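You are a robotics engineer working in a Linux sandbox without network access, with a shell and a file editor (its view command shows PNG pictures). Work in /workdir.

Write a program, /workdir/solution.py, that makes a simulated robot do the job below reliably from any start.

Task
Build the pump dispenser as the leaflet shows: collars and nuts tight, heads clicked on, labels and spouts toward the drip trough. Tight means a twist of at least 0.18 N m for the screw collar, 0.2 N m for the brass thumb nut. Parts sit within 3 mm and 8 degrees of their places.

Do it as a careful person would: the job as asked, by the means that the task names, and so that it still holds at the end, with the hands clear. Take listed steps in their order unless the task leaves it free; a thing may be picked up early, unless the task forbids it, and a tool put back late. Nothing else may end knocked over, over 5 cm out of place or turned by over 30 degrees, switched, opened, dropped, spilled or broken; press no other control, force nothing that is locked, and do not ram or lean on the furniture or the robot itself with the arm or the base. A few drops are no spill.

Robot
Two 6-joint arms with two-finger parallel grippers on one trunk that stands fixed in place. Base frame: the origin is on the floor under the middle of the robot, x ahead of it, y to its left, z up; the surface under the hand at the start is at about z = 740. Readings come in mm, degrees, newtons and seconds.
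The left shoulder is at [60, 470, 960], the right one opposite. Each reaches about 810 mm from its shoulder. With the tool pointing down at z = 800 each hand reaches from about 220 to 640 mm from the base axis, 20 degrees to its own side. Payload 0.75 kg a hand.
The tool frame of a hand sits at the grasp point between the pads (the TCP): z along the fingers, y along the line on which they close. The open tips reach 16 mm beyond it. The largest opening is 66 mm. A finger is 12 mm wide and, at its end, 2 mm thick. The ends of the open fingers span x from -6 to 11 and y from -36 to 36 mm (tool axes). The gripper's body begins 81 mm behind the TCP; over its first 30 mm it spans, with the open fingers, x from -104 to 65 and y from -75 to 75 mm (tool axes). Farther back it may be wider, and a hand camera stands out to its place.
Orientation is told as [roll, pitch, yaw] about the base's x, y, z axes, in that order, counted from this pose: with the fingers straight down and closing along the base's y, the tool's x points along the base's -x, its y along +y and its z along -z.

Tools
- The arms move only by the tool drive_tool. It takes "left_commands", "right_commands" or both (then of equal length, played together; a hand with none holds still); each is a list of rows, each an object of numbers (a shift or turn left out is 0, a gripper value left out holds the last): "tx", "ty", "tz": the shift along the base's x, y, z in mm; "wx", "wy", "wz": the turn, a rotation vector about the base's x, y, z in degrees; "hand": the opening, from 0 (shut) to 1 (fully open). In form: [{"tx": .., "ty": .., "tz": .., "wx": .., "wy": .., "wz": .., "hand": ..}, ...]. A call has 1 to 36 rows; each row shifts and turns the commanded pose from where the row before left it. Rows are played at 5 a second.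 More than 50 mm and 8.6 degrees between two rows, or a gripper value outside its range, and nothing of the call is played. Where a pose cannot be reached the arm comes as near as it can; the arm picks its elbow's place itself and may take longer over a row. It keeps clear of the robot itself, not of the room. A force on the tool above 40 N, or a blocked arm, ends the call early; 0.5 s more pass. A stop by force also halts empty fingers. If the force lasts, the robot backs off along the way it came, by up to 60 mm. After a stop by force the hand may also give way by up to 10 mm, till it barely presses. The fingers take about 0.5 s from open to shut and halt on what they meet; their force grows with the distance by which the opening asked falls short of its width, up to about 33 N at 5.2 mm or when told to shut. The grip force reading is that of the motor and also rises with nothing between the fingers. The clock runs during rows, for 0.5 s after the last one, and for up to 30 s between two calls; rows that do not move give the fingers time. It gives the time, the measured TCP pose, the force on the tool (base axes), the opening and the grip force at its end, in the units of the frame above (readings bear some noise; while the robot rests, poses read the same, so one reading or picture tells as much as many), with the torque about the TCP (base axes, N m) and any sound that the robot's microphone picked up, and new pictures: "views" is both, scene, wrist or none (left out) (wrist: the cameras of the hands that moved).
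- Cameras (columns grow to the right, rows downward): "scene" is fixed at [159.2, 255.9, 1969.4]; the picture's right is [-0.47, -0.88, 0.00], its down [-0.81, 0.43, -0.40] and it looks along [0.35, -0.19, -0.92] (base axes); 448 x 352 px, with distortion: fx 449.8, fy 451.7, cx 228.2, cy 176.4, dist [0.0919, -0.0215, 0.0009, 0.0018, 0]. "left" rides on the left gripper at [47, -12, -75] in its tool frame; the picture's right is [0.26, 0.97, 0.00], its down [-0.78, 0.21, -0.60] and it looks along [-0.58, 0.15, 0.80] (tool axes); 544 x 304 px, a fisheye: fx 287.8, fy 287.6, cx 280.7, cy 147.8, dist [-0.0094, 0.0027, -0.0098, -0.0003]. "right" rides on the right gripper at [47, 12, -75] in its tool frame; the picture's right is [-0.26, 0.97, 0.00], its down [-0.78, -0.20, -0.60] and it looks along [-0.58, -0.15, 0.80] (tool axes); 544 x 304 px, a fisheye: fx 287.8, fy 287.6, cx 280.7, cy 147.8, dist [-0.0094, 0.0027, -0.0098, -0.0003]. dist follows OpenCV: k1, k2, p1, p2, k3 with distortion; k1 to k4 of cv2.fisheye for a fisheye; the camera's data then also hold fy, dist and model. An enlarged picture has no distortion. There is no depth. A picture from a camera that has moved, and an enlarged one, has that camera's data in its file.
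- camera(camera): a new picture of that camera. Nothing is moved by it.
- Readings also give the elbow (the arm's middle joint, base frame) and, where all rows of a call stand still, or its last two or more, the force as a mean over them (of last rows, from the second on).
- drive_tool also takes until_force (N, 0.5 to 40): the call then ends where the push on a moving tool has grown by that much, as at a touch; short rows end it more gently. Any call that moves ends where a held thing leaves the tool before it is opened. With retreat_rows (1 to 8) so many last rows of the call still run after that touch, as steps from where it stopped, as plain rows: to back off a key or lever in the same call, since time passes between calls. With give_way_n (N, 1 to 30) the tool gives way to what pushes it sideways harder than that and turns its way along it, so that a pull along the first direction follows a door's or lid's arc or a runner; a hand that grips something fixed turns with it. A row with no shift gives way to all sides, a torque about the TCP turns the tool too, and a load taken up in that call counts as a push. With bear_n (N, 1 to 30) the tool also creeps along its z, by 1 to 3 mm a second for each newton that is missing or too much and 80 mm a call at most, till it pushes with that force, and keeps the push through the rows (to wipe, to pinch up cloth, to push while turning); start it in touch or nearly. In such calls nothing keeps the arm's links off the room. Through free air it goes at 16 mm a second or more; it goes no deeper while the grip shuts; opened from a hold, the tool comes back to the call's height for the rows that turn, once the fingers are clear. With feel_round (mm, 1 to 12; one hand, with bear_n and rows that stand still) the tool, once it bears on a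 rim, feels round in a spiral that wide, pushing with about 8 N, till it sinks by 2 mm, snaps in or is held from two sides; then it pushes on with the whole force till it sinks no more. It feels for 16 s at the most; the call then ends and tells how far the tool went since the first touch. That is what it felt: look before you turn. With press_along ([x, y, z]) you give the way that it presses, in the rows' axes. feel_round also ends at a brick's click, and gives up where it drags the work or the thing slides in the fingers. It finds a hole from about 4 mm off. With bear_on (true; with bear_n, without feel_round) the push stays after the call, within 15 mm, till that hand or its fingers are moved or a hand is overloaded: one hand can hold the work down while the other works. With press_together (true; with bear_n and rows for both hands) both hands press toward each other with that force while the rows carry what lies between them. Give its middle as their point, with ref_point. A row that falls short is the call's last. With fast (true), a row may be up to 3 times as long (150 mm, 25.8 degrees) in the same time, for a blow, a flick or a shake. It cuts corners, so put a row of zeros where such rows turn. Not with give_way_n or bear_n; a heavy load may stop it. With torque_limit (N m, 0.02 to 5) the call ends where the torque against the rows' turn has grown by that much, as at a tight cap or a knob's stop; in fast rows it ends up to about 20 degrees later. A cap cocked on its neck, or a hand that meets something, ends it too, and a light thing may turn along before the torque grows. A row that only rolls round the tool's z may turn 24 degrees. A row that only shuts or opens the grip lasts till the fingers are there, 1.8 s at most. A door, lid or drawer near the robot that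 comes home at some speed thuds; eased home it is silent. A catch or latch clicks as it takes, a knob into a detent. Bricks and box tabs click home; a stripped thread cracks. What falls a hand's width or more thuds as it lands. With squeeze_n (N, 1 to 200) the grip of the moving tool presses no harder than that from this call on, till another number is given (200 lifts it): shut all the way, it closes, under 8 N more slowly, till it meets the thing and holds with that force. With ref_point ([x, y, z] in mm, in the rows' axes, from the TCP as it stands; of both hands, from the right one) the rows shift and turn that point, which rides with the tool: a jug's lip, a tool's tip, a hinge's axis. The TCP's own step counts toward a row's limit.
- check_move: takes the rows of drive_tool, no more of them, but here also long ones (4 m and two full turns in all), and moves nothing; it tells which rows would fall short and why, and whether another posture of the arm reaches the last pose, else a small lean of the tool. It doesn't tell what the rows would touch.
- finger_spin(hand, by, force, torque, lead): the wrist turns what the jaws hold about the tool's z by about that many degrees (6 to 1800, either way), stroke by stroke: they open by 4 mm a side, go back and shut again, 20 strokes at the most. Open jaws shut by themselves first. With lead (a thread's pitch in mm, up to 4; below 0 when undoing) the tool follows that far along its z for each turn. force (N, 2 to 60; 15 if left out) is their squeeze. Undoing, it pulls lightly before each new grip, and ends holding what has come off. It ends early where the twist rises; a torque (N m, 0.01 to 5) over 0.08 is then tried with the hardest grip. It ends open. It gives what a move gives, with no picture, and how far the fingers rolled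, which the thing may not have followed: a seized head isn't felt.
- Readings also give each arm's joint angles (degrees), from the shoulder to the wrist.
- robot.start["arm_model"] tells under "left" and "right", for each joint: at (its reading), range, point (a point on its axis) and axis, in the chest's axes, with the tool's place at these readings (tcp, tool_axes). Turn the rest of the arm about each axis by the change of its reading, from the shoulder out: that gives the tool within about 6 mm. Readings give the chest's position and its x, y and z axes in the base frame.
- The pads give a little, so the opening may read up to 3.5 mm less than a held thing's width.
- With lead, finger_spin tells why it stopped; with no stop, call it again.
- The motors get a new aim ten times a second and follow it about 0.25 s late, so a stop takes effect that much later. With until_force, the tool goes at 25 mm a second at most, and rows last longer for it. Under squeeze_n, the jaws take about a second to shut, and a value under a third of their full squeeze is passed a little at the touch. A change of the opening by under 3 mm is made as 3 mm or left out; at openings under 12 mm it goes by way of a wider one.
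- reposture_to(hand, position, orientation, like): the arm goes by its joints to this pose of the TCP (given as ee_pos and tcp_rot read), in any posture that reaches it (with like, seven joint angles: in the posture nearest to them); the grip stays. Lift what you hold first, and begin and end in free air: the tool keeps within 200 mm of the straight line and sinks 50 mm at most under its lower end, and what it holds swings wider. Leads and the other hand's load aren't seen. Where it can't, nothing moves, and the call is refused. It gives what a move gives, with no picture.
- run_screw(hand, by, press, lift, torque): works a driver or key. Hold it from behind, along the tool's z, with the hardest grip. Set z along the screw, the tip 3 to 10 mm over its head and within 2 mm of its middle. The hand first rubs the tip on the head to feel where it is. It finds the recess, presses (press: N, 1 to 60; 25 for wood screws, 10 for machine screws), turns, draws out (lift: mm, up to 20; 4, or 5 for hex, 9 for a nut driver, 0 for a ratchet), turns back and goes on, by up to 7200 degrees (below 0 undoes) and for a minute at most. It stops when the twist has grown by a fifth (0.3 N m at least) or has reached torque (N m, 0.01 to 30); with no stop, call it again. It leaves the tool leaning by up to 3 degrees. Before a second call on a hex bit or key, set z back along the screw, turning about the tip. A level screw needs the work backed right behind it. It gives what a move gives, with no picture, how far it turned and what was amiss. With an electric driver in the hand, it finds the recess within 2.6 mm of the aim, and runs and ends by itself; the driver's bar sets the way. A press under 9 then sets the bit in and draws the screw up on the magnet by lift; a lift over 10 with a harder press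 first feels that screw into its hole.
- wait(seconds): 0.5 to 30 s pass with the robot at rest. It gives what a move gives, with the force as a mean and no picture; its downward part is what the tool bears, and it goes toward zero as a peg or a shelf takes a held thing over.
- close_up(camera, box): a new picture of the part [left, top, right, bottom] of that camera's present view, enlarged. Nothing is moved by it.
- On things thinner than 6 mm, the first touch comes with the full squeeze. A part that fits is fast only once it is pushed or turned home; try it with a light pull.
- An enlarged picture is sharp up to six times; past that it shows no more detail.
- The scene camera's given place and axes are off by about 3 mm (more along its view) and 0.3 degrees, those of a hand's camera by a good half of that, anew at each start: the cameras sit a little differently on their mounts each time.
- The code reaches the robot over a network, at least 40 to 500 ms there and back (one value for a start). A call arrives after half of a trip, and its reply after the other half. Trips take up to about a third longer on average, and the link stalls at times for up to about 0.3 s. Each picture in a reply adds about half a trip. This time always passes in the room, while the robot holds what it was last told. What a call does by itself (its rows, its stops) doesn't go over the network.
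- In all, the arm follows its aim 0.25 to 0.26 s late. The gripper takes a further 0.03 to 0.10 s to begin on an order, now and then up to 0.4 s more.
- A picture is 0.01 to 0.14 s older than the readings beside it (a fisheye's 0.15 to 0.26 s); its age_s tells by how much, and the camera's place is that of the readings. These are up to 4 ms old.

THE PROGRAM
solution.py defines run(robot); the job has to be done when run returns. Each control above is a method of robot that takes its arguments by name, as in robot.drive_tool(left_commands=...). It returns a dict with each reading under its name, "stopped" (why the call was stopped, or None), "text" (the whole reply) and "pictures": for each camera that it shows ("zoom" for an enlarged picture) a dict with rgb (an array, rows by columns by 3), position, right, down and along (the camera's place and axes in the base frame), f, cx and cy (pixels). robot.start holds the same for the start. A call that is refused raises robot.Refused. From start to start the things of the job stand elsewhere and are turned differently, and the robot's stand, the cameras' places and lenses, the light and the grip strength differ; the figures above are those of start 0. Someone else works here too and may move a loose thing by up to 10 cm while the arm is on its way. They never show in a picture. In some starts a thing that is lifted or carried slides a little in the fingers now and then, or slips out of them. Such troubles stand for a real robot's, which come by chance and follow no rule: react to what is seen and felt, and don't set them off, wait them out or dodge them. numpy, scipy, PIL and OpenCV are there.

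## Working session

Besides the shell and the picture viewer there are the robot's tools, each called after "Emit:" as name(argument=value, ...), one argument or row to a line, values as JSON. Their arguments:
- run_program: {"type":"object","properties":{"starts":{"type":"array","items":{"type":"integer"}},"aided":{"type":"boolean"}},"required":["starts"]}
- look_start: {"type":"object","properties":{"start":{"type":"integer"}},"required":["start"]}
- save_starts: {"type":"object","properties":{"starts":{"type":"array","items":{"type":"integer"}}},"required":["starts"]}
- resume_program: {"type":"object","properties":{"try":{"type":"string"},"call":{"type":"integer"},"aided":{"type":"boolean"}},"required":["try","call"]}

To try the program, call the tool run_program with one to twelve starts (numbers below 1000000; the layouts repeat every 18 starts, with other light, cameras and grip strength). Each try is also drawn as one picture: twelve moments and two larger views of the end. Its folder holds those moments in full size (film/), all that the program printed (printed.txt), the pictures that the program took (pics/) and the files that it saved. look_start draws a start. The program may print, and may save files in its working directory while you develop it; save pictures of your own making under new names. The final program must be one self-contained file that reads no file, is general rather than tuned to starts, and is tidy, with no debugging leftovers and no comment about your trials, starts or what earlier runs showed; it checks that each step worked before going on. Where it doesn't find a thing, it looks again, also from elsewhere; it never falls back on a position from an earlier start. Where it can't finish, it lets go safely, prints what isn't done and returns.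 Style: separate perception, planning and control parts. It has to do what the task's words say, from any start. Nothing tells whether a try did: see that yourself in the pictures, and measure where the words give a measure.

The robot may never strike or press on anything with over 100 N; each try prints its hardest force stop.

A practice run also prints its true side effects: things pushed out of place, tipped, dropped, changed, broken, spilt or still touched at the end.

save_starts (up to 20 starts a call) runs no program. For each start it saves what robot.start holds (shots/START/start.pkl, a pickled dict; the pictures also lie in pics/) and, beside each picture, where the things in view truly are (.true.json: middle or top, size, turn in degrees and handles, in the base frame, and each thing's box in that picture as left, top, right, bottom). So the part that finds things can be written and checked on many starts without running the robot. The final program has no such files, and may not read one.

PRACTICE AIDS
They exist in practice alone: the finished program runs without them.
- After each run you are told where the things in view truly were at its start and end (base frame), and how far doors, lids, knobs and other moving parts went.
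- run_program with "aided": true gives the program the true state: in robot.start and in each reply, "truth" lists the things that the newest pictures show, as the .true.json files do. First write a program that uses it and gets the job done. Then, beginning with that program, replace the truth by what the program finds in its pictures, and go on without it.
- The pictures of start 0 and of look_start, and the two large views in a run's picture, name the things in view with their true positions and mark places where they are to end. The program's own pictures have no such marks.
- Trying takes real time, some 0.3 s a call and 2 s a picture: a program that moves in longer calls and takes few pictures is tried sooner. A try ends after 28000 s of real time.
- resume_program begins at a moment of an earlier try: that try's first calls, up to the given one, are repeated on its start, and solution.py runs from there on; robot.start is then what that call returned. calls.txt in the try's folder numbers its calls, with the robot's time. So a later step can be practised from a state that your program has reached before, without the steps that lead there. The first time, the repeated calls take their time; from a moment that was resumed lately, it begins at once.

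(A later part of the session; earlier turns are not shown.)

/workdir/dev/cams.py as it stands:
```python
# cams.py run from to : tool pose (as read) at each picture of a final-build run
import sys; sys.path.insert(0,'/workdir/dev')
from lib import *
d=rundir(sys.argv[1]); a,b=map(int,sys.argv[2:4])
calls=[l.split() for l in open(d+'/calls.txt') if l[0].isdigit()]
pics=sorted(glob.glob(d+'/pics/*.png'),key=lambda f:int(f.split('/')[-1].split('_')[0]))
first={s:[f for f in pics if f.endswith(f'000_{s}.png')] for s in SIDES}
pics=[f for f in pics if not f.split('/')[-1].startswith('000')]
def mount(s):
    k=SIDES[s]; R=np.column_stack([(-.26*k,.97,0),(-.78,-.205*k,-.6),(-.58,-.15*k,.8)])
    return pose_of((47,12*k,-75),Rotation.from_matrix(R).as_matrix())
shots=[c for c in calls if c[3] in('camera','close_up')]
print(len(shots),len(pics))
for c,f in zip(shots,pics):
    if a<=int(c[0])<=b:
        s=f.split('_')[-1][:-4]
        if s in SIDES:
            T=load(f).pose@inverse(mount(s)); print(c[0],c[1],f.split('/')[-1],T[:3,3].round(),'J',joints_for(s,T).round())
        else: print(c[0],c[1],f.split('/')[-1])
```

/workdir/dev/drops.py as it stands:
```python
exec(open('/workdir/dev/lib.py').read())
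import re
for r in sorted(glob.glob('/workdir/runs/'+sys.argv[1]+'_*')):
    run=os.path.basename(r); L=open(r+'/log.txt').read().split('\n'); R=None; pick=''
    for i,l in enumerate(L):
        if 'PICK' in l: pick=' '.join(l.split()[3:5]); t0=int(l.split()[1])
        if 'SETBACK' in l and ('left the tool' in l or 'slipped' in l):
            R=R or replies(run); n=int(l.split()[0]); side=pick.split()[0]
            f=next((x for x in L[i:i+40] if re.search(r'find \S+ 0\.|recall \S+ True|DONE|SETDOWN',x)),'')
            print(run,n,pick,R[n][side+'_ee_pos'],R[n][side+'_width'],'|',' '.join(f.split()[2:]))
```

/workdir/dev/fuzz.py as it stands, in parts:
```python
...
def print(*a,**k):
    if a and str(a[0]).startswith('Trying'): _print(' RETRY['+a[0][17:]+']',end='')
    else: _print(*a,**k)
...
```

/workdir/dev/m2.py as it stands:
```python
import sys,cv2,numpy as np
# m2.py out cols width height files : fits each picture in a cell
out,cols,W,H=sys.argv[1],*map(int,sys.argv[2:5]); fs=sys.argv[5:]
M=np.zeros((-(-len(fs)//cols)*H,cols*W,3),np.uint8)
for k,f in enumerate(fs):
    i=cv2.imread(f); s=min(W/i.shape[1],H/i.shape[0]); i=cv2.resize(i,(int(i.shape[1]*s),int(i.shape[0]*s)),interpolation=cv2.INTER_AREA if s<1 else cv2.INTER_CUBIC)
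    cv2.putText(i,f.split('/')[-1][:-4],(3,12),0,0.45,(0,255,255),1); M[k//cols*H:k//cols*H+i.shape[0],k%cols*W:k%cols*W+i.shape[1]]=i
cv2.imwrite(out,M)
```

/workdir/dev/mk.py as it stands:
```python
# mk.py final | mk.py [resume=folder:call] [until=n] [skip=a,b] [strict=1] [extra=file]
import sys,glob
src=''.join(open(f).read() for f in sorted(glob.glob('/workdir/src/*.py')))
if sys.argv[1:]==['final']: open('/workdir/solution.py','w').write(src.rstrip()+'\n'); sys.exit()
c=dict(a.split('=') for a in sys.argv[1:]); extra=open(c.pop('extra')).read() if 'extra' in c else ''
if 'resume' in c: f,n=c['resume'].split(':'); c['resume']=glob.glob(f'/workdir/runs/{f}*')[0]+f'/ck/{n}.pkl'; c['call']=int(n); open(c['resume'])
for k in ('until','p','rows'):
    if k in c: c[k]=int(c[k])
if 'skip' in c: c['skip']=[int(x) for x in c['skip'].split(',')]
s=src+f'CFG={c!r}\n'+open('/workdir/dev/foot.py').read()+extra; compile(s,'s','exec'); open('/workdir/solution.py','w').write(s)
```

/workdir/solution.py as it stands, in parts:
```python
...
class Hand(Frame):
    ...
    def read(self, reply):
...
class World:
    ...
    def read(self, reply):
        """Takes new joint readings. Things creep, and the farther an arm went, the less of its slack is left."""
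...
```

```bash
cd /workdir; ls -la . src keep/src_v15 keep/src_v14 | cut -c1-100; ls dev | tr '\n' ' '; echo; du -sh runs keep shots; for d in runs/05[1-4]*; do echo $d $(find $d -type f | wc -l); done | tr '\n' ';'; grep -c "refuted" src/*.py
```

```text
.:
total 192
drwxr-xr-x  10 agent agent   4096 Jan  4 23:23 .
drwxr-xr-x  22 root  root    4096 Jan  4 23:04 ..
drwxr-xr-x   2 agent agent   4096 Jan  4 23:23 dev
drwxr-xr-x  40 agent agent   4096 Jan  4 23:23 keep
drwxr-xr-x   2 agent agent   4096 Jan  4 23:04 pics
drwxr-xr-x 186 agent agent   4096 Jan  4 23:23 runs
drwxr-xr-x  20 agent agent   4096 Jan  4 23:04 shots
-rw-r--r--   1 agent agent 141892 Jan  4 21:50 solution.py
drwxr-xr-x   2 agent agent   4096 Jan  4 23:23 src
drwxr-xr-x   3 agent agent   4096 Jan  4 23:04 start0
drwxr-xr-x   2 agent agent   4096 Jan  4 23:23 view

keep/src_v14:
total 8
drwxr-xr-x  2 agent agent 4096 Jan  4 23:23 .
drwxr-xr-x 40 agent agent 4096 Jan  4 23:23 ..

keep/src_v15:
total 8
drwxr-xr-x  2 agent agent 4096 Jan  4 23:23 .
drwxr-xr-x 40 agent agent 4096 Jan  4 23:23 ..

src:
total 160
drwxr-xr-x  2 agent agent  4096 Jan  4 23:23 .
drwxr-xr-x 10 agent agent  4096 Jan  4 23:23 ..
-rw-r--r--  1 agent agent 10765 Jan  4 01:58 a_geometry.py
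-rw-r--r--  1 agent agent 13217 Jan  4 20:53 b_parts.py
-rw-r--r--  1 agent agent 14098 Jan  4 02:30 c_view.py
-rw-r--r--  1 agent agent  9381 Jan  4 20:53 d_world.py
-rw-r--r--  1 agent agent 16649 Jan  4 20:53 e_eyes.py
-rw-r--r--  1 agent agent 28665 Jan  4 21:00 f_plan.py
-rw-r--r--  1 agent agent 10098 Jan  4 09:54 g_arm.py
-rw-r--r--  1 agent agent 13366 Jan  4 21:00 h_robot.py
-rw-r--r--  1 agent agent  5792 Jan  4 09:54 i_fasten.py
-rw-r--r--  1 agent agent  9433 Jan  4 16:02 j_job.py
G.pkl G2.pkl cal.py cams.pkl dims.txt ed.py errfit.py fake.py fing.py fing2.py fk foot.py geo.py hs.py jerr.py kin0.py kreg.py lg lib.py m2.py mk.py montage.py ov pano.py rp.py sc.py t1.py t2.py t20.py t21.py t22.py t23.py t24.py t3.py t30.py t31.py t32.py t33.py t34.py t35.py t36.py t37.py t38.py t39.py t4.py t5.py t6.py t7.py t8.py tab.py tw.py x0.py x1.py x2.py x3.py x4.py x5.py x6.py x7.py xl.py 
4.1G	runs
112M	keep
38M	shots
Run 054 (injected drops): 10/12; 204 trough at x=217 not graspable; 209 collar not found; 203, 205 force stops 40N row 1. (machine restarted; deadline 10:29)
src/a_geometry.py:0
src/b_parts.py:0
src/c_view.py:0
src/d_world.py:1
src/e_eyes.py:2
src/f_plan.py:0
src/g_arm.py:0
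src/h_robot.py:3
src/i_fasten.py:0
src/j_job.py:0
```

```bash
cd /workdir; python - <<'E'
import glob
src=''.join(open(f).read() for f in sorted(glob.glob('src/*.py')))
print('src equals the build that ran 054:', open('solution.py').read().startswith(src), len(src.splitlines()))
E
cp src/* keep/src_v15/; ls -la dev/foot.py dev/lib.py dev/mk.py dev/fake.py; for d in runs/*; do n=$(find $d -type f | wc -l); [ $n -gt 1 ] && echo -n "$(basename $d):$n "; done; echo; find runs -type f | sed 's/.*\.//' | sort | uniq -c; df -h /workdir | tail -1; cat dev/fk; cat dev/fake.py
```

```text
src equals the build that ran 054: True 2666
-rw-r--r-- 1 agent agent  4912 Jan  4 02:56 dev/fake.py
-rw-r--r-- 1 agent agent 10344 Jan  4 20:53 dev/foot.py
-rw-r--r-- 1 agent agent  4120 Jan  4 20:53 dev/lib.py
-rw-r--r-- 1 agent agent   781 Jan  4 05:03 dev/mk.py
002_start0:4 003_start0:4 004_start0:5 005_start0:5 006_start2:5 006_start9:5 007_start0:5 008_start18:5 008_start19:5 008_start20:5 008_start21:5 008_start22:5 008_start23:5 008_start24:5 008_start25:5 008_start26:5 009_start27:5 009_start28:5 009_start29:5 009_start30:5 009_start31:5 009_start32:5 009_start33:5 009_start34:5 009_start35:5 010_start9:5 011_start2:83 011_start4:115 012_start2:154 013_start2:15 014_start2:15 015_start2:52 016_start2:376 017_start44:62 017_start51:64 018_start10:22 018_start51:14 019_start10:4 020_start10:5 021_start36:93 021_start51:22 022_start46:782 022_start69:432 023_start62:70 023_start87:145 024_start46:4 025_start87:4 026_start87:50 027_start87:30 028_start87:79 029_start87:143 030_start87:12 031_start87:157 032_start105:477 032_start41:411 032_start49:474 032_start80:488 033_start37:527 033_start39:516 033_start40:272 033_start43:83 033_start47:540 033_start48:519 
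   3467 jpg
   3695 pkl
     55 png
     63 py
    160 txt
/dev/vda        252G  5.8G   76G   8% /
#!/bin/bash
# planning test on all layouts, brief output
cd /workdir; export OMP_NUM_THREADS=1; (python dev/fake.py 0 1 2 3 4 5 6 7 8 > /tmp/f1.txt 2>&1 & python dev/fake.py 9 10 11 12 13 14 15 16 17 > /tmp/f2.txt 2>&1; wait)
cat /tmp/f1.txt /tmp/f2.txt | tr -d '\n' | sed "s/==/\n/g" | sed "s/  */ /g; s/ t0)/)/g; s/[LR]:[a-z]*([0-2]\.[0-9]\( t[12].\)\?)//g; s/ [>o]//g; s/'stand [0-9.]*',\?//g; s/! \[ *\]//g; s/L:tube([23]\.. t..)//g; s/L:trou(6..)//; s/'stand -[0-4]\..',\?//g; s/! \[ *\]//g; s/L:tube([345][^)]*)//g; s/! \['stand -2.4'\]//; s/calls.*//; s/  */ /g" | cut -c1-400
# kinematic stand-in for the robot: tests planning and paths with perfect knowledge
exec(open('/workdir/dev/lib.py').read())
import traceback
class Fake:
    class Refused(Exception): pass
    def __init__(s,n):
        s.start=pickle.load(open(f'/workdir/shots/{n%18}/start.pkl','rb')); s.t=0; s.calls=0
        s.q={h:np.delete(s.start[h+'_joint angles'],2) for h in SIDES}; s.cmd={h:tool_pose(h,s.q[h]) for h in SIDES}; s.w={h:66. for h in SIDES}; s.g=Give(); s.notes=[]
    def reply(s):
        r=dict(stopped=None,text='',time=s.t); s.calls+=1
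        for h in SIDES:
            P=tool_pose(h,s.q[h]); r[h+'_ee_pos']=P[:3,3]; r[h+'_tcp_rot']=Rotation.from_matrix(P[:3,:3]@TOOL_DOWN).as_euler('xyz',degrees=True); r[h+'_width']=s.w[h]; r[h+'_torque']=r[h+'_ft_force']=np.zeros(3); r[h+'_joint angles']=np.insert(s.q[h],2,0)
        return r
    def step(s,h):
        a=joints_for(h,s.cmd[h])
        if a[2]<13 or a[1]>70 or abs(a[5])>175 or a[4]<8 or a[4]>126: s.notes.append(f'LIMIT {a.round()}')
        a=a+s.g.expected(gravity_load(h,s.q[h]),np.zeros(6)); s.q[h]=np.clip(s.q[h],a-s.g.terms[:,2],a+s.g.terms[:,2])
    def drive_tool(s,**k):
        for h in SIDES:
            rows=k.get(h+'_commands')
            if not rows: continue
            s.t+=len(rows)*.2+.7; w=s.job.world; hand=w.hands[h]; worst=(99,)
            skins=[(t,t.skin) for t in w.all() if t is not hand.held]
            for r in rows:
                tw=np.array([r.get(x,0) for x in Arm.ROW_KEYS]); assert np.linalg.norm(tw[:3])<50 and np.linalg.norm(tw[3:])<(25.8 if k.get('fast') else 8.6)
                s.cmd[h]=twist_about(s.cmd[h][:3,3],tw)@s.cmd[h]; s.step(h); P=tool_pose(h,s.q[h])
                if 'hand' in r:
                    near=[t for t in w.all() if t.handle and np.linalg.norm(t.grip_point-apply(P,PAD))<8]
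                    s.w[h]=max(r['hand']*66,near[0].handle.width-1 if near else 0)
                for t,sk in skins:
                    if np.linalg.norm(t.position-P[:3,3])<450 and (not t.handle or np.linalg.norm(t.grip_point-apply(P,PAD))>25) and not(t.kind is STAND and s.w[h]<1):
                        worst=min(worst,(round(clearance(P,s.w[h],sk),1),t.kind.name))
            if worst[0]<4: s.notes.append(f'{worst[1]} {worst[0]}')
        return s.reply()
    def reposture_to(s,hand,position,orientation,like):
        s.cmd[hand]=pose_of(position,Rotation.from_euler('xyz',orientation,degrees=True).as_matrix()@TOOL_DOWN); s.step(hand); s.t+=1.2; return s.reply()
    def camera(s,camera): return s.start
class Stub:
    def confirms(s,t): return True
    def calibrate(s): pass
    def printed(s,f,face): return abs(wrap(yaw_of(f.pose)+face))<45
    def track(s,*a,**k): return s
Arm.sight=lambda s:Stub()
Place.seats=lambda s,t:np.linalg.norm(s.miss(t)[:3])<7
def rub_in(a,p): pass
def trace(cls,name,f):
    old=getattr(cls,name)
    def new(s,*a,**k):
        print(' ',f(s,*a),end='')
        try: return old(s,*a,**k)
        finally:
            if s.robot.notes: print(' !',list(dict.fromkeys(s.robot.notes))[:3],end=''); s.robot.notes.clear()
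    setattr(cls,name,new)
trace(Robot,'pick',lambda s,c:f'{c.hand.side[0].upper()}:{c.thing.kind.name.split()[0 if c.thing.kind in FLASKS else -1][:4]}({c.cost:.1f} t{180-tilt_of(c.grip):.0f})')
trace(Robot,'set_down',lambda s,a,p:'>' if not isinstance(p,tuple) or p[0][0,3]>320 else f'x{p[0][0,3]:.0f}')
trace(Robot,'drag',lambda s,st,d:f'DRAG {d.hand.side} c{d.cost:.1f} y{d.hook[1,3]:.0f} t{180-tilt_of(d.hook):.0f} {d.shift[:2].round()}')
trace(Robot,'insert',lambda s,*a:'')
trace(Robot,'peer_at',lambda s,*a:'o')
Screwing.run=lambda s:(s.turn(0),setattr(s.thing,'local',shifted(s.thing.local,-s.place.miss(s.thing)[2]*UP)),s.wind_back(),s.turn(320),True)[-1]
def snaps_on(arm):
    h=min(arm.world.all(HEAD),key=lambda t:np.linalg.norm(t.position-arm.hand.position)); h.local=shifted(h.local,-2.5*UP); return True
def main(n):
    found=pickle.load(open(f'/workdir/keep/s{18+n%18}/found.pkl','rb'))
    if n%18==13: found+=[('screw collar',upright(333,-133)),('screw collar',upright(340,-281)),('thumb nut',upright(400,-380))]
    def find(sight,t,area=None):
        i=[a for a,_ in found].index(t.kind.name); r.job.world.put(t,None,found.pop(i)[1],np.ones(6)*.1); return True
    Sight.find=find; Robot.locate=lambda s,things,area=None:all([find(None,t) for t in things])
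    r=Fake(n); r.job=j=Job(r); t0=time.time(); print('==',n,end='')
    for h in j.world.hands.values(): j.world.covariance[h.joint_block,h.joint_block]*=1e-6
    try:
        for i,st in enumerate(j.steps()):
            st()
            if i==0: im=topview(j.world,col=(200,200,200))
    except Setback as e: print(' SETBACK',e)
    cv2.imwrite(f'/tmp/top{n}.png',topview(j.world,im)); globals()['J']=j
    print(f'\n   sim {r.t:.0f}s calls {r.calls} cpu {time.time()-t0:.0f}s')
if __name__=='__main__':
    for n in map(int,sys.argv[1:]): main(n)
```

```bash
cd /workdir; rm -rf runs/0[0-3]*/ck runs/0[0-3]*/ov runs/0[0-3]*/replies.pkl; du -sh runs; cat src/g_arm.py
```

```text
60M	runs
# ======================================================================================
# Control: moving an arm
# ======================================================================================

TOUCH = np.zeros(3)


class Setback(Exception):
    """A step has not worked, but may be tried again."""


MISHAPS = (Setback, ValueError)     # the latter from a picture or a pose that leaves nothing to compute with


class Give:
    """Learns how far soft joints stay from their aims: by a bias, by sag under load, and by friction."""

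    STIFFNESS = np.array([0.75, 4.6, 4.0, 0.18, 0.9, 0.18])     # N m for each degree

    def __init__(self):
        self.terms = np.c_[np.zeros(6), (0, 2.45, 1.8, 1, 1, 0), (0.35, 0.85, 0.45, 0.15, 0.22, 0.4)]
        self.covariance = np.tile(np.diag([0.1, 0.7, 0.2]) ** 2, (6, 1, 1))

    @staticmethod
    def causes(load, ways):
        return np.c_[np.ones(6), load, -ways]

    def expected(self, load, ways):
        return np.sum(self.terms * self.causes(load, ways), axis=1)

    def for_push(self, slopes, force):
        """How much farther the joints have to aim for the tool to push with a force."""
        return np.degrees(force @ slopes[:3]) / 1000 / self.STIFFNESS

    def unsettle(self, error):
        self.covariance[:, 0, 0] += np.square(error)

    def learn(self, load, ways, found):
        """Takes in what was found after a free move, for the joints that were driven."""
        surprise = found - self.expected(load, ways)
        for joint in np.flatnonzero(ways):
            cause = self.causes(load, ways)[joint]
            shared = self.covariance[joint] @ cause
            gain = shared / (cause @ shared + (0.06, 0.12, 0.2, 0.05, 0.12, 0.08)[joint] ** 2)
            self.terms[joint] += gain * surprise[joint]
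            self.covariance[joint] -= np.outer(gain, shared)


class Arm:
    REST = np.array([0.0, -10.0, 105.0, 0.0, 85.0, 0.0])
    IDLE = np.array([0.03, 0.04, 0.06, 0.08, 0.08, 0.15])   # joint moves that are not worth making
    ROW_KEYS = ("tx", "ty", "tz", "wx", "wy", "wz")

    def __init__(self, robot, world, side):
        self.robot, self.world, self.side, self.hand = robot, world, side, world.hands[side]
        self.give, self.heard, self.shut = Give(), "", False
        self.command, self.in_step = self.hand.reading, False

    def call(self, control, **arguments):
        try:
            reply = getattr(self.robot, control)(**arguments)
        except self.robot.Refused as refusal:
            raise Setback(f"the robot refused a move: {refusal}") from refusal
        self.world.read(reply)
        self.heard += str(reply.get("heard", ""))
        return reply

    def aim_for(self, joints, ways=np.zeros(6), push=None):
        extra = 0 if push is None else self.give.for_push(jacobian(self.side, joints), push)
        return tool_pose(self.side, joints + extra - self.give.expected(gravity_load(self.side, joints), ways))

    def get_in_step(self):
        """Sets the commanded pose outright, which rows cannot do. It takes free air and a well bent elbow."""
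        self.command, self.in_step = self.aim_for(self.hand.joints), True
        angles = Rotation.from_matrix(self.command[:3, :3] @ TOOL_DOWN).as_euler("xyz", degrees=True)
        self.call("reposture_to", hand=self.side, position=self.command[:3, 3].tolist(),
                  orientation=angles.tolist(), like=np.insert(self.hand.joints, 2, 0).tolist())

    def play(self, aims, opening=None, **options):
        """Drives the commanded pose through some aims, one row each where the limits allow it."""
        rows, grip = [], {} if opening is None else {"hand": min(opening / FULL_OPENING, 1.0)}
        self.shut = self.shut if opening is None else opening == 0
        for aim in aims:
            twist = twist_between(self.command, aim)
            count = 1 + int(max(np.linalg.norm(twist[:3]) / 49, np.linalg.norm(twist[3:]) / 25))
            if np.linalg.norm(twist[3:]) / count > 8.4:
                options["fast"] = True
            rows += [dict(zip(self.ROW_KEYS, np.round(twist / count, 4).tolist()), **grip)] * count
            self.command = aim
        for first in range(0, len(rows), 36):
            reply = self.call("drive_tool", **{self.side + "_commands": rows[first:first + 36]}, **options)
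            if reply["stopped"] or "out of reach" in reply["text"]:
                self.command, self.in_step = self.hand.reading, False
                self.hand.failures.append(self.hand.true_joints)
                self.check_load()
                raise Setback(f"the {self.side} arm stopped: {reply['stopped'] or 'out of reach'}")
        self.check_load()

    def check_load(self):
        thing = self.hand.held
        if thing and self.hand.opening < min(thing.handle.width / 3, 5):
            self.world.hand_over(thing, None)
            self.hand.held, thing.lost = None, True
            raise Setback(f"the {thing.kind.name} slipped out of the fingers")

    def follow(self, postures, pace=45.0, opening=None, push=None, **options):
        """Takes the joint readings through some postures at up to pace mm a row, easing out.

        A move that touches something gives the force to push with, even if that is zero.
        """
        postures = np.vstack([self.hand.joints, postures])
        shifts = np.diff([tool_pose(self.side, joints)[:3, 3] for joints in postures], axis=0)
        turns = np.abs(np.diff(postures, axis=0)) * (5, 5, 4, 4, 4, 2)
        steps = np.maximum(np.linalg.norm(shifts, axis=1), turns.max(1))
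        marks = np.r_[0, np.cumsum(steps + 1e-6)]
        stops, stride = [marks[-1]], 1.5
        while stops[0] > 1.5 * stride or stops[0] > pace / 2:
            stops.insert(0, stops[0] - min(stride, stops[0] / 1.5))
            stride = min(3 * stride, pace)
        aims, reached, ways = [], self.hand.joints, np.zeros(6)
        for stop in stops:
            joints = np.array([np.interp(stop, marks, column) for column in postures.T])
            change = joints - reached
            moving = (np.abs(change) > self.IDLE) | (change * ways > 0)
            ways = np.where(moving, np.sign(change), ways)
            if not aims:
                aims.append(self.aim_for(reached, 0.75 * ways))
            reached = np.where(moving, joints, reached)
            aims.append(self.aim_for(reached, ways, push))
        self.play(aims + aims[-1:], opening, **options)
        self.give.unsettle(0.02 + min(marks[-1] / 4000, 0.1))
        if push is None and self.in_step:
            self.give.learn(self.hand.load, ways, self.hand.joints - joints_for(self.side, self.command))

    def line(self, start, end):
        """The joint readings along a straight way, as far as it lies within reach."""
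        count = 2 + int(np.linalg.norm(twist_between(start, end)) / 10)
        poses = [blend(start, end, share) for share in np.linspace(0, 1, count)]
        return [self.hand.readings_for(pose if strain(self.hand, pose) < np.inf else within_reach(self.side, pose))
                for pose in poses]

    def go(self, goal, pace=25.0, opening=None, push=None):
        self.follow(self.line(self.hand.pose, goal)[1:], pace, opening, push)

    def travel(self, goal, opening=None):
        """A long move. After a setback, the fingers first let go of whatever they are not meant to carry."""
        if self.shut and not self.hand.held and self.hand.opening > 3:
            self.set_opening(self.hand.opening + 6)
        if not self.in_step:
            self.pass_over(tool_pose(self.side, self.REST + (self.hand.joints[0], 15, -15, 0, 0, self.hand.joints[5])))
            self.get_in_step()
        self.pass_over(goal, opening)

    def pass_over(self, goal, opening=None):
        """Goes up, over whatever stands in between, and down to a goal."""
        height = travel_height(self.world, self.hand, goal)
        rise, sink = (self.line(pose, shifted(pose, max(height - pose[2, 3], 0) * UP))
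                      for pose in (self.hand.pose, goal))
        over = np.linspace(rise[-1], sink[-1], 12)
        if opening is None or abs(opening - self.hand.opening) < 3:
            self.follow([*rise, *over, *sink[::-1]])
        else:
            self.follow([*rise, *over])
            self.follow(sink[::-1], opening=opening)
        self.allow_for_slip()

    def allow_for_slip(self):
        if self.hand.held:
            self.world.loosen(self.hand.held, (1, 0.1, 1, 0.3, 2, 0.5), self.hand.pose @ pose_of(PAD))

    def bear_down(self, force=0.0):
        """Stays where it is and presses down with a force, letting go of all other strain."""
        self.follow([self.hand.joints], push=-force * UP)

    def rest(self, swing=0.0):
        joints = self.REST + swing * np.eye(6)[0]
        if np.abs(joints - self.hand.true_joints).max() > 8:
            self.travel(tool_pose(self.side, joints), None if self.hand.held else FULL_OPENING)

    def set_opening(self, opening, squeeze=200):
        self.play([self.command], opening, squeeze_n=squeeze)

    def grips(self, handle, squeeze=200):
        """Shuts the fingers, and tells whether they have stopped at a handle's width."""
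        self.set_opening(0, squeeze)
        return abs(self.hand.opening + PAD_GIVE - handle.width) < handle.play

    def sight(self):
        return Sight(self.world, View(self.robot.camera(camera=self.side)["pictures"][self.side]), self.hand.camera)

    def look(self, *wanted):
        return self.sight().track(*wanted)

    def align(self, goal, wanted, tolerance, tries=4, height_weight=0.2):
        """Looks and corrects until the hand is at goal(), a pose that follows what is seen."""
        swing = max(0.7, np.radians(self.hand.held.kind.shape.radius) if self.hand.held else 0)
        for attempt in range(tries):
            sight = self.look(*wanted)
            miss = twist_between(self.hand.pose, goal(), apply(self.hand.pose, PAD))
            if attempt == tries - 1 or np.linalg.norm(miss * (1, 1, height_weight, 1, 1, swing)) < tolerance:
                return sight
            self.go(goal())
```

Emit:
run_program(
  starts=[204,209,205],
  aided=true,
)

```text
start 204: the program ran to its end; ended at 2164 s after 1309 calls; force stops 0; side effects: none; picture: runs/055_start204/film.png
truly, at the start (base frame, mm): dispenser stand middle [575.0, 65.0, 812.0], turned -82.0 degrees; drip trough middle [431.0, 36.0, 749.0], turned -104.0 degrees; shampoo flask middle [429.0, 203.0, 793.0], turned -81.0 degrees; dip tube middle [567.0, 393.0, 821.0], turned -73.0 degrees; conditioner flask middle [469.0, 299.0, 793.0], turned -62.0 degrees; dip tube middle [584.0, 335.0, 821.0], turned -73.0 degrees; body wash flask middle [459.0, 393.0, 793.0], turned -127.0 degrees; dip tube middle [601.0, 278.0, 821.0], turned -73.0 degrees; locking bar middle [617.0, -270.0, 762.0], turned -87.0 degrees; screw collar middle [390.0, -129.0, 748.0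], turned -72.0 degrees; pump head middle [570.0, -110.0, 751.0], turned -102.0 degrees; screw collar middle [458.0, -164.0, 748.0], turned -66.0 degrees; pump head middle [525.0, -218.0, 751.0], turned -87.0 degrees; screw collar middle [356.0, -204.0, 748.0], turned -108.0 degrees; pump head middle [455.0, -280.0, 751.0], turned -85.0 degrees; brass thumb nut middle [421.0, -344.0, 747.0], turned -82.0 degrees
truly, at the end (base frame, mm): dispenser stand middle [403.0, 211.0, 812.0], turned -76.0 degrees; drip trough middle [371.0, 203.0, 759.0], turned -76.0 degrees; shampoo flask middle [407.0, 280.0, 803.0], turned -76.0 degrees; dip tube middle [407.0, 280.0, 829.0], turned -111.0 degrees; conditioner flask middle [424.0, 215.0, 803.0], turned -76.0 degrees; dip tube middle [423.0, 215.0, 829.0], turned -102.0 degrees; body wash flask middle [439.0, 152.0, 803.0], turned -76.0 degrees; dip tube middle [439.0, 152.0, 829.0], turned -170.0 degrees; locking bar middle [423.0, 217.0, 866.0], turned -76.0 degrees; screw collar middle [439.0, 152.0, 853.0], turned 168.0 degrees; pump head middle [421.0, 148.0, 897.0], turned -77.0 degrees; screw collar middle [424.0, 215.0, 853.0], turned -34.0 degrees; pump head middle [405.0, 211.0, 897.0], turned -77.0 degrees; screw collar middle [407.0, 280.0, 853.0], turned -77.0 degrees; pump head middle [390.0, 275.0, 897.0], turned -75.0 degrees; brass thumb nut middle [450.0, 107.0, 878.0], turned 126.0 degrees
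Trying again, as the shampoo flask slipped out of the fingers.
Trying again, as the shampoo flask slipped out of the fingers.
Trying again, as the conditioner flask slipped out of the fingers.
Trying again, as the thumb nut slipped out of the fingers.
Trying again, as the thumb nut slipped out of the fingers.
Trying again, as the thumb nut is not on its thread.
Trying again, as the pump head is not where it was.
Trying again, as the pump head slipped out of the fingers.
Trying again, as the pump head slipped out of the fingers.
Trying again, as the pump head does not go in.
The dispenser is built.

start 209: the program ran to its end; ended at 853 s after 496 calls; force stops 0; side effects: none; picture: runs/055_start209/film.png
truly, at the start (base frame, mm): dispenser stand middle [601.0, 86.0, 812.0], turned -106.0 degrees; drip trough middle [420.0, 97.0, 749.0], turned -92.0 degrees; shampoo flask middle [341.0, 160.0, 793.0], turned -118.0 degrees; dip tube middle [617.0, 388.0, 821.0], turned -88.0 degrees; conditioner flask middle [533.0, 328.0, 793.0], turned -61.0 degrees; dip tube middle [619.0, 328.0, 821.0], turned -88.0 degrees; body wash flask middle [451.0, 304.0, 793.0], turned -85.0 degrees; dip tube middle [621.0, 268.0, 821.0], turned -88.0 degrees; locking bar middle [648.0, -272.0, 762.0], turned -65.0 degrees; screw collar middle [472.0, -71.0, 748.0], turned -74.0 degrees; pump head middle [589.0, -101.0, 751.0], turned -90.0 degrees; screw collar middle [372.0, -123.0, 748.0], turned -60.0 degrees; pump head middle [462.0, -121.0, 751.0], turned -89.0 degrees; screw collar middle [457.0, -223.0, 748.0], turned -127.0 degrees; pump head middle [484.0, -170.0, 751.0], turned -96.0 degrees; brass thumb nut middle [336.0, -213.0, 747.0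], turned -127.0 degrees
truly, at the end (base frame, mm): dispenser stand middle [411.0, 183.0, 812.0], turned -87.0 degrees; drip trough middle [377.0, 182.0, 759.0], turned -87.0 degrees; shampoo flask middle [429.0, 250.0, 803.0], turned -90.0 degrees; dip tube middle [429.0, 250.0, 829.0], turned -103.0 degrees; conditioner flask middle [432.0, 183.0, 803.0], turned -87.0 degrees; dip tube middle [433.0, 183.0, 829.0], turned 63.0 degrees; body wash flask middle [435.0, 118.0, 803.0], turned -88.0 degrees; dip tube middle [435.0, 117.0, 829.0], turned 33.0 degrees; locking bar middle [648.0, -272.0, 762.0], turned -65.0 degrees; pump head middle [589.0, -101.0, 751.0], turned -90.0 degrees; screw collar middle [376.0, 117.0, 770.0], turned 110.0 degrees; pump head middle [462.0, -121.0, 751.0], turned -89.0 degrees; screw collar middle [429.0, 250.0, 853.0], turned -91.0 degrees; pump head middle [484.0, -170.0, 751.0], turned -96.0 degrees; brass thumb nut middle [336.0, -213.0, 747.0], turned -127.0 degrees; brass thumb nut middle [519.0, -313.0, 747.0], turned -101.0 degrees
Trying again, as the shampoo flask slipped out of the fingers.
Trying again, as the body wash flask slipped out of the fingers.
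Trying again, as the screw collar slipped out of the fingers.
Trying again, as the screw collar slipped out of the fingers.
FAILED RuntimeError('the screw collar cannot be found')
Not done: screw collar, screw collar, locking bar, thumb nut, thumb nut, pump head, pump head, pump head.

start 205: the program ran to its end; ended at 2192 s after 1357 calls; force stops 0; side effects: none; picture: runs/055_start205/film.png
truly, at the start (base frame, mm): dispenser stand middle [605.0, -96.0, 812.0], turned -104.0 degrees; drip trough middle [431.0, -25.0, 749.0], turned -80.0 degrees; shampoo flask middle [428.0, 123.0, 793.0], turned -94.0 degrees; dip tube middle [647.0, 240.0, 821.0], turned -95.0 degrees; conditioner flask middle [523.0, 93.0, 793.0], turned -78.0 degrees; dip tube middle [642.0, 180.0, 821.0], turned -95.0 degrees; body wash flask middle [432.0, 302.0, 793.0], turned -74.0 degrees; dip tube middle [638.0, 121.0, 821.0], turned -95.0 degrees; locking bar middle [629.0, -406.0, 762.0], turned -89.0 degrees; screw collar middle [392.0, -246.0, 748.0], turned -60.0 degrees; pump head middle [491.0, -267.0, 751.0], turned -72.0 degrees; screw collar middle [345.0, -309.0, 748.0], turned -84.0 degrees; pump head middle [509.0, -331.0, 751.0], turned -64.0 degrees; screw collar middle [429.0, -336.0, 748.0], turned -80.0 degrees; pump head middle [484.0, -406.0, 751.0], turned -79.0 degrees; brass thumb nut middle [329.0, -380.0, 747.0], turned -84.0 degrees
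truly, at the end (base frame, mm): dispenser stand middle [406.0, 183.0, 812.0], turned -84.0 degrees; drip trough middle [373.0, 180.0, 759.0], turned -84.0 degrees; shampoo flask middle [421.0, 251.0, 803.0], turned -85.0 degrees; dip tube middle [421.0, 251.0, 829.0], turned -180.0 degrees; conditioner flask middle [427.0, 185.0, 803.0], turned -85.0 degrees; dip tube middle [427.0, 185.0, 829.0], turned 19.0 degrees; body wash flask middle [434.0, 119.0, 803.0], turned -86.0 degrees; dip tube middle [434.0, 120.0, 829.0], turned -33.0 degrees; locking bar middle [427.0, 185.0, 866.0], turned 95.0 degrees; screw collar middle [434.0, 119.0, 853.0], turned -159.0 degrees; pump head middle [402.0, 250.0, 897.0], turned -85.0 degrees; screw collar middle [421.0, 251.0, 853.0], turned 37.0 degrees; pump head middle [409.0, 183.0, 897.0], turned -85.0 degrees; screw collar middle [427.0, 185.0, 853.0], turned -6.0 degrees; pump head middle [416.0, 118.0, 897.0], turned -84.0 degrees; brass thumb nut middle [438.0, 74.0, 878.0], turned -53.0 degrees
Trying again, as the pump head slipped out of the fingers.
Trying again, as the screw collar slipped out of the fingers.
Trying again, as the screw collar does not go in.
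Trying again, as the screw collar does not go in.
Trying again, as the screw collar slipped out of the fingers.
Trying again, as the locking bar slipped out of the fingers.
Trying again, as the thumb nut slipped out of the fingers.
The dispenser is built.
```

```bash
cd /workdir; grep -v "move\|opening\|miss\|look\|recall" runs/055_start209/log.txt | cut -c1-150 | awk '$1>=330' | head -30; echo; grep -v "move\|opening\|miss\|look" runs/055_start205/log.txt | cut -c1-130 | grep -B8 -A4 "not go in"; echo;  grep -v "move\|opening\|miss\|look" runs/055_start204/log.txt | cut -c1-130 | grep -B9 -A5 "not go in\|its thread"; du -sh runs
```

```text
 341   583 SETDOWN [334.1 380. ] 
 341   583 PICK left colla [327.   1. 740.] cost 1.4 tilt 0
 352   602 INSERT colla ck
 367   623 FINISH colla ck [-0. -0.  7.]
 399   682 DONE colla [-0.1 -0.6 -0.1  1.1  0.5 -0. ]
 399   682   truth [([21.5, 66.0], [845.0, 861.0], -4)]
 399   682 STEP 10 ck
 399   682 PICK left colla [306.  70. 740.] cost 1.5 tilt 0
 408   696 INSERT colla ck
 409   700   > drive_tool {'fast': True} heard: thud
 409   700 INJECTED DROP colla [390.2, 133.2, 946.2]
 410   701 SETBACK the screw collar slipped out of the fingers
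 410   701 RECOVER ck ['colla']
 415   709   find colla False [389. 141. 923.] -126 0
 431   713   find colla False [389. 141. 923.] -126 0
 433   721   find colla False [389. 141. 923.] -126 0
 436   731   find colla False [389. 141. 923.] -126 0
 438   736   find colla False [389. 141. 923.] -126 0
 440   741   find colla False [389. 141. 923.] -126 0
 442   745   find colla False [389. 141. 923.] -126 0
 444   748   find colla False [389. 141. 923.] -126 0
 446   753   find colla False [389. 141. 923.] -126 0
 449   758   find colla False [389. 141. 923.] -126 0
 451   762   find colla False [389. 141. 923.] -126 0
 454   769   find colla False [389. 141. 923.] -126 0
 456   772   find colla False [389. 141. 923.] -126 0
 458   775   find colla False [389. 141. 923.] -126 0
 461   781   find colla False [389. 141. 923.] -126 0
 464   788   find colla False [389. 141. 923.] -126 0
 466   794   find colla False [389. 141. 923.] -126 0

 416   673 RECOVER ck ['colla']
 421   681   find colla 0.74 [ 422. -235.  756.] -4 90
 421   681 PICK right colla [ 422. -235.  756.] cost 3.3 tilt 52
 438   706 SETDOWN [327.7 -81.4] 
 438   706 PICK left colla [328. -81. 740.] cost 0.9 tilt 12
 459   741 SETDOWN [556.2 319.2] 
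 459   741 PICK left colla [556. 319. 740.] cost 1.4 tilt 0
 468   755 INSERT colla ck
 556   859 SETBACK the screw collar does not go in
 556   859 RECOVER ck []
 562   869 SETDOWN [544.5 318.5] 
 562   869 PICK left colla [545. 318. 740.] cost 1.4 tilt 0
 571   884 INSERT colla ck
 655   983 SETBACK the screw collar does not go in
 655   983 RECOVER ck []
 661   993 SETDOWN [544.1 310.2] 
 661   993 PICK left colla [544. 310. 740.] cost 1.4 tilt 0
 670  1008 INSERT colla ck

 718  1194   find nut 0.67 [ 429. -189.  753.] 12 90
 719  1194   find head 0.75 [ 486. -231.  740.] 112 0
 719  1194 PICK right nut [ 429. -189.  753.] cost 2.8 tilt 52
 734  1218 SETDOWN [326.1  51.2] 
 734  1218 PICK right nut [ 519. -363.  740.] cost 0.3 tilt 0
 749  1245 SETDOWN [329.9 -20.5] 
 749  1245 PICK left nut [330. -20. 740.] cost 2.3 tilt 0
 760  1268 INSERT nut ck
 765  1279 FINISH nut ck [-0.1 -0.   7.5]
 820  1394 SETBACK the thumb nut is not on its thread
 822  1398 RECOVER ck ['nut']
 825  1403   recall nut True 0.67
 836  1419 FINISH nut ck [-0.  -0.3  0.8]
 847  1434 DONE nut [ 0.1 -0.7  0.7 -1.   2.1 -0. ]
 847  1434   truth []
--
1046  1793 SETDOWN [313.1  -1.9] 
1046  1793 PICK left head [346.  65. 751.] cost 4.0 tilt 62
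1067  1832 SETDOWN [362.8 475.6] 
1067  1832 PICK right head [ 553. -221.  740.] cost 1.1 tilt 12
1086  1860 SETDOWN [316.7  88.2] 
1086  1860 RECOVER ck ['head']
1091  1872   find head 0.95 [313.  -0. 740.] -124 0
1091  1872 PICK left head [317.  89. 740.] cost 0.8 tilt 0
1100  1888 INSERT head ck
1184  1997 SETBACK the pump head does not go in
1184  1997 RECOVER ck []
1190  2006 SETDOWN [453.1 449.4] 
1190  2006 PICK left head [313.  -0. 740.] cost 0.8 tilt 0
1201  2023 INSERT head ck
1217  2042 FINISH head ck [ 0.3 -0.   7.4]
1.7G	runs
```

```bash
cd /workdir; awk '$1>=468 && $1<=500' runs/055_start205/log.txt | cut -c1-140; awk '$1>=670 && $1<=700' runs/055_start205/log.txt | grep -v move | cut -c1-140;  rm -f view/a.png; python dev/m2.py view/a.png 2 760 425 $(ls runs/055_start205/ov/{47[0-9],48[0-9]}.jpg 2>/dev/null | sed -n '2p;6p') $(ls runs/055_start205/ov/67[0-9].jpg | sed -n 2p) $(ls runs/055_start204/ov/11[01][0-9].jpg | sed -n 6p) $(ls runs/055_start204/ov/8[12][0-9].jpg | sed -n 2p) runs/055_start209/ov/433.jpg
```

```text
 468   755   move l 23 err [ 0.9 -0.3 -1.6  0.  -0.  -0. ]  
 468   755 INSERT colla ck
 469   759   move l 210 err [ 0.7 -1.1  1.3  0.  -0.1  0. ]  
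 470   759   look 0.5s  colla 0.79 d0.2/1.1 stand 0.75 d1.0/0.2 shamp 0.70 d1.0/0.2 | tro87 con77 tub74 col87 hea89
 471   762   move l 13 touch err [ 0.2 -0.2  0.1 -0.2 -0.1 -0. ] [1.7, -0.7, 3.3] tw -0.05
 471   762   miss [ 0.3 -0.2 56.  -0.2 -0.1 -0. ] T 900 y-136 t179
 472   762   look 0.3s  colla 0.79 d0.1/0.3 stand 0.76 d0.1/0.0 shamp 0.70 d0.0/0.1 | tro89 con79 tub80 tub78 col85 hea90
 472   762   miss [ 0.4 -0.2 55.9 -0.5 -0.2 -0. ] T 900 y-136 t179
 473   764   move l 11 touch err [ 1.3  0.   1.5 -0.2 -0.3  0. ] [1.6, 0.5, 1.7] tw -0.09
 473   764   miss [ 1.4 -0.  45.5 -0.2 -0.3 -0. ] T 890 y-135 t179
 474   765   move l 4 touch err [ 0.1  0.1  0.4 -0.2  0.   0.1] [1.6, -1.5, 3.0] tw 0.12
 474   765   miss [ 0.1  0.1 41.4 -0.2 -0.   0. ] T 886 y-135 t179
 475   765   look 0.3s  colla 0.79 d0.0/0.1 stand 0.75 d0.4/0.0 shamp 0.70 d0.4/0.1 | tro87 con80 tub74 tub68 col83 hea90
 475   765   miss [-0.2 -0.  41.3 -0.3 -0.1  0. ] T 886 y-135 t179
 476   768   move l 12 touch err [ 0.2 -0.5  0.3 -0.4 -0.2  0. ] [1.2, 1.1, 2.5] tw 0.07
 476   768   miss [ 0.3 -0.6 29.2 -0.4 -0.2 -0. ] T 874 y-135 t179
 477   769   move l 11 touch err [-0.  -0.2  0.2  0.  -0.2 -0.3] [1.3, 0.3, 2.4] tw -0.03
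 477   769   miss [ 0.  -0.1 18.2  0.  -0.2 -0. ] T 863 y-136 t179
 478   769   look 0.5s  colla 0.79 d0.0/0.0 stand 0.79 d0.5/0.2 shamp 0.71 d0.6/0.1 | tro87 con78 tub64 tub68 col83 hea89
 478   769   miss [ 0.3 -0.2 18.5  0.1 -0.3  0. ] T 863 y-136 t179
 479   772   move l 5 touch err [ 1.9 -1.3  7.6 -0.5 -0.6 -0.1] [0.1, 0.1, 14.5] tw 0.01
 479   772   miss [ 2.1 -1.5 13.6 -0.5 -0.6 -0. ] T 858 y-136 t179
 480   773   move l 6 touch err [ 0.2 -0.3  1.  -0.1 -0.   0. ] [-1.3, 0.2, -3.8] tw -0.08
 480   773   miss [-0.1 -0.1 19.  -0.1 -0.   0. ] T 863 y-135 t179
 481   773   look 0.3s  colla 0.76 d0.2/0.1 stand 0.78 d0.4/0.1 shamp 0.69 d0.4/0.1 | tro89 con78 tub62 tub72 col83 hea89
 481   773   miss [-0.2  0.2 19.1 -0.1  0.1  0. ] T 863 y-135 t179
 482   775   move l 6 touch err [ 1.9 -0.8  7.6 -0.5 -0.5  0.1] [-2.8, 2.1, 13.4] tw -0.07
 482   775   miss [ 1.8 -0.7 13.7 -0.5 -0.5 -0. ] T 858 y-135 t180
 483   777   move l 6 touch err [ 1.   0.4  1.9  0.  -0.2  0.1] [0.3, 1.4, -4.4] tw -0.05
 483   777   miss [ 0.3 -0.4 19.9  0.  -0.2 -0. ] T 864 y-135 t179
 484   777   look 0.3s  colla 0.81 d0.0/0.1 stand 0.78 d0.2/0.1 shamp 0.68 d0.1/0.0 | tro89 con76 tub66 tub67 col83 hea90
 485   779   move l 3 err [-1.   0.3  0.5 -0.1  0.2  0.2]  
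 486   779   look 0.3s  colla 0.77 d0.1/0.2 stand 0.77 d0.3/0.1 shamp 0.71 d0.3/0.1 | tro85 con74 tub25 tub68 col85 hea91
 487   780   move l 3 err [ 1.5 -0.4  1.5 -0.1 -0.1  0. ]  
 488   780   look 0.3s  colla 0.79 d0.0/0.2 stand 0.75 d0.1/0.1 shamp 0.70 d0.2/0.1 | tro89 con77 tub56 tub67 col84 hea89
 488   780   miss [ 0.9 -1.1 19.3 -0.3 -0.2  0. ] T 863 y-135 t179
 489   783   move l 6 touch err [ 2.  -0.4  7.6 -0.4 -0.7 -0.2] [-0.7, 1.0, 15.7] tw -0.17
 489   783   miss [ 1.5 -1.3 13.7 -0.4 -0.7 -0. ] T 858 y-136 t179
 490   784   move l 7 touch err [-0.3 -0.8  1.8 -0.  -0.1 -0.1] [0.1, 0.7, -4.6] tw -0.13
 490   784   miss [-1.3 -1.3 19.7 -0.  -0.1  0. ] T 864 y-135 t179
 491   784   look 0.3s  colla 0.83 d0.0/0.1 stand 0.77 d0.1/0.1 shamp 0.70 d0.1/0.1 | tro85 con79 tub64 tub73 col84 hea89
 491   784   miss [-1.  -1.1 19.7  0.   0.1  0. ] T 864 y-135 t179
 492   787   move l 6 touch err [ 1.7 -1.2  7.6 -0.4 -0.6 -0. ] [-2.6, 1.5, 14.4] tw 0.02
 492   787   miss [ 0.8 -1.8 13.6 -0.4 -0.6 -0. ] T 858 y-135 t179
 493   788   move l 6 touch err [ 0.2 -1.8  1.4  0.1 -0.4 -0.2] [-0.6, -0.9, -3.9] tw 0.09
 493   788   miss [ 0.8 -0.7 19.4  0.1 -0.4  0. ] T 864 y-136 t179
 494   788   look 0.4s  colla 0.81 d0.1/0.1 stand 0.78 d0.2/0.1 shamp 0.71 d0.3/0.1 | tro88 con78 tub64 tub71 col85 hea89
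 495   790   move l 3 err [-1.6 -0.6 -0.8  0.3  0.3 -0.3]  
 496   790   look 0.2s  colla 0.74 d0.0/0.0 stand 0.77 d0.4/0.1 shamp 0.72 d0.4/0.1 | tro88 con76 tub60 tub68 col85 hea89
 497   792   move l 3 err [ 0.9 -1.3  0.7 -0.2 -0.4 -0.4]  
 498   792   look 0.2s  colla 0.71 d0.0/0.1 stand 0.80 d0.4/0.1 shamp 0.71 d0.3/0.1 | tro90 con78 tub57 tub66 col83 hea89
 498   792   miss [ 1.3 -0.3 18.6 -0.1 -0.5  0. ] T 863 y-136 t179
 499   794   move l 5 touch err [ 1.9 -1.9  7.4 -0.5 -0.8 -0.1] [0.9, -0.7, 15.9] tw -0.01
 499   794   miss [ 2.6 -1.1 13.4 -0.5 -0.8 -0. ] T 858 y-135 t179
 500   795   move l 6 touch err [ 1.2 -0.4  0.6 -0.3 -0.3  0. ] [-0.6, -0.9, -4.0] tw 0.00
 500   795   miss [ 1.3  0.8 18.6 -0.3 -0.3  0. ] T 863 y-135 t179
 670  1008 INSERT colla ck
 671  1010   > drive_tool {'fast': True} heard: thud
 671  1010 INJECTED DROP colla [485.5, 275.7, 946.9]
 672  1011 SETBACK the screw collar slipped out of the fingers
 672  1011 RECOVER ck ['colla']
 677  1018   look 0.5s  | sta78 tro74 rac67 sha74 bod78 con75 tub76 tub57 tub80
 677  1018   recall colla False 0.12
 677  1018   find colla 0.91 [528. 306. 757.] -140 180
 677  1018   miss [ -64.  -262.6 -105.3    0.5   -0.7   -0. ] 
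 677  1018   miss [103.9  54.4 -88.  138.8 114.5  -1.3] 
 677  1018   miss [-120.1 -119.9 -105.6    1.    -1.6   -0. ] 
 677  1018 PICK left colla [528. 306. 757.] cost 3.1 tilt 129
 680  1027   look 0.9s  colla 0.79 d2.2/15.1 | sta78 rac68 bod78 con78 tub55
 682  1030   look 0.6s  colla 0.76 d0.4/2.1 | sta78 rac59 sha67 bod80 tub56
 684  1033   look 0.6s  colla 0.55 d0.3/1.3 | sta76 rac60 sha67 bod80 tub54 tub58
 685  1035   opening 0 200 30.9 30.7
 688  1041   look 0.0s  colla 0.79 d0.7/1.4 | 
 690  1045   opening 39 39.0 0.0
 692  1047   look 0.1s  colla 0.70 d2.7/2.8 | 
 692  1047 SETDOWN [562.4 399.1] 
 692  1047 PICK left colla [562. 399. 756.] cost 2.6 tilt 50
 695  1055   look 0.1s  colla 0.80 d2.4/1.5 | 
 697  1057   look 0.0s  colla 0.76 d0.4/0.5 | 
 699  1059   look 0.1s  colla 0.61 d0.8/0.4 | 
 700  1060   opening 0 200 31.2 30.8
```

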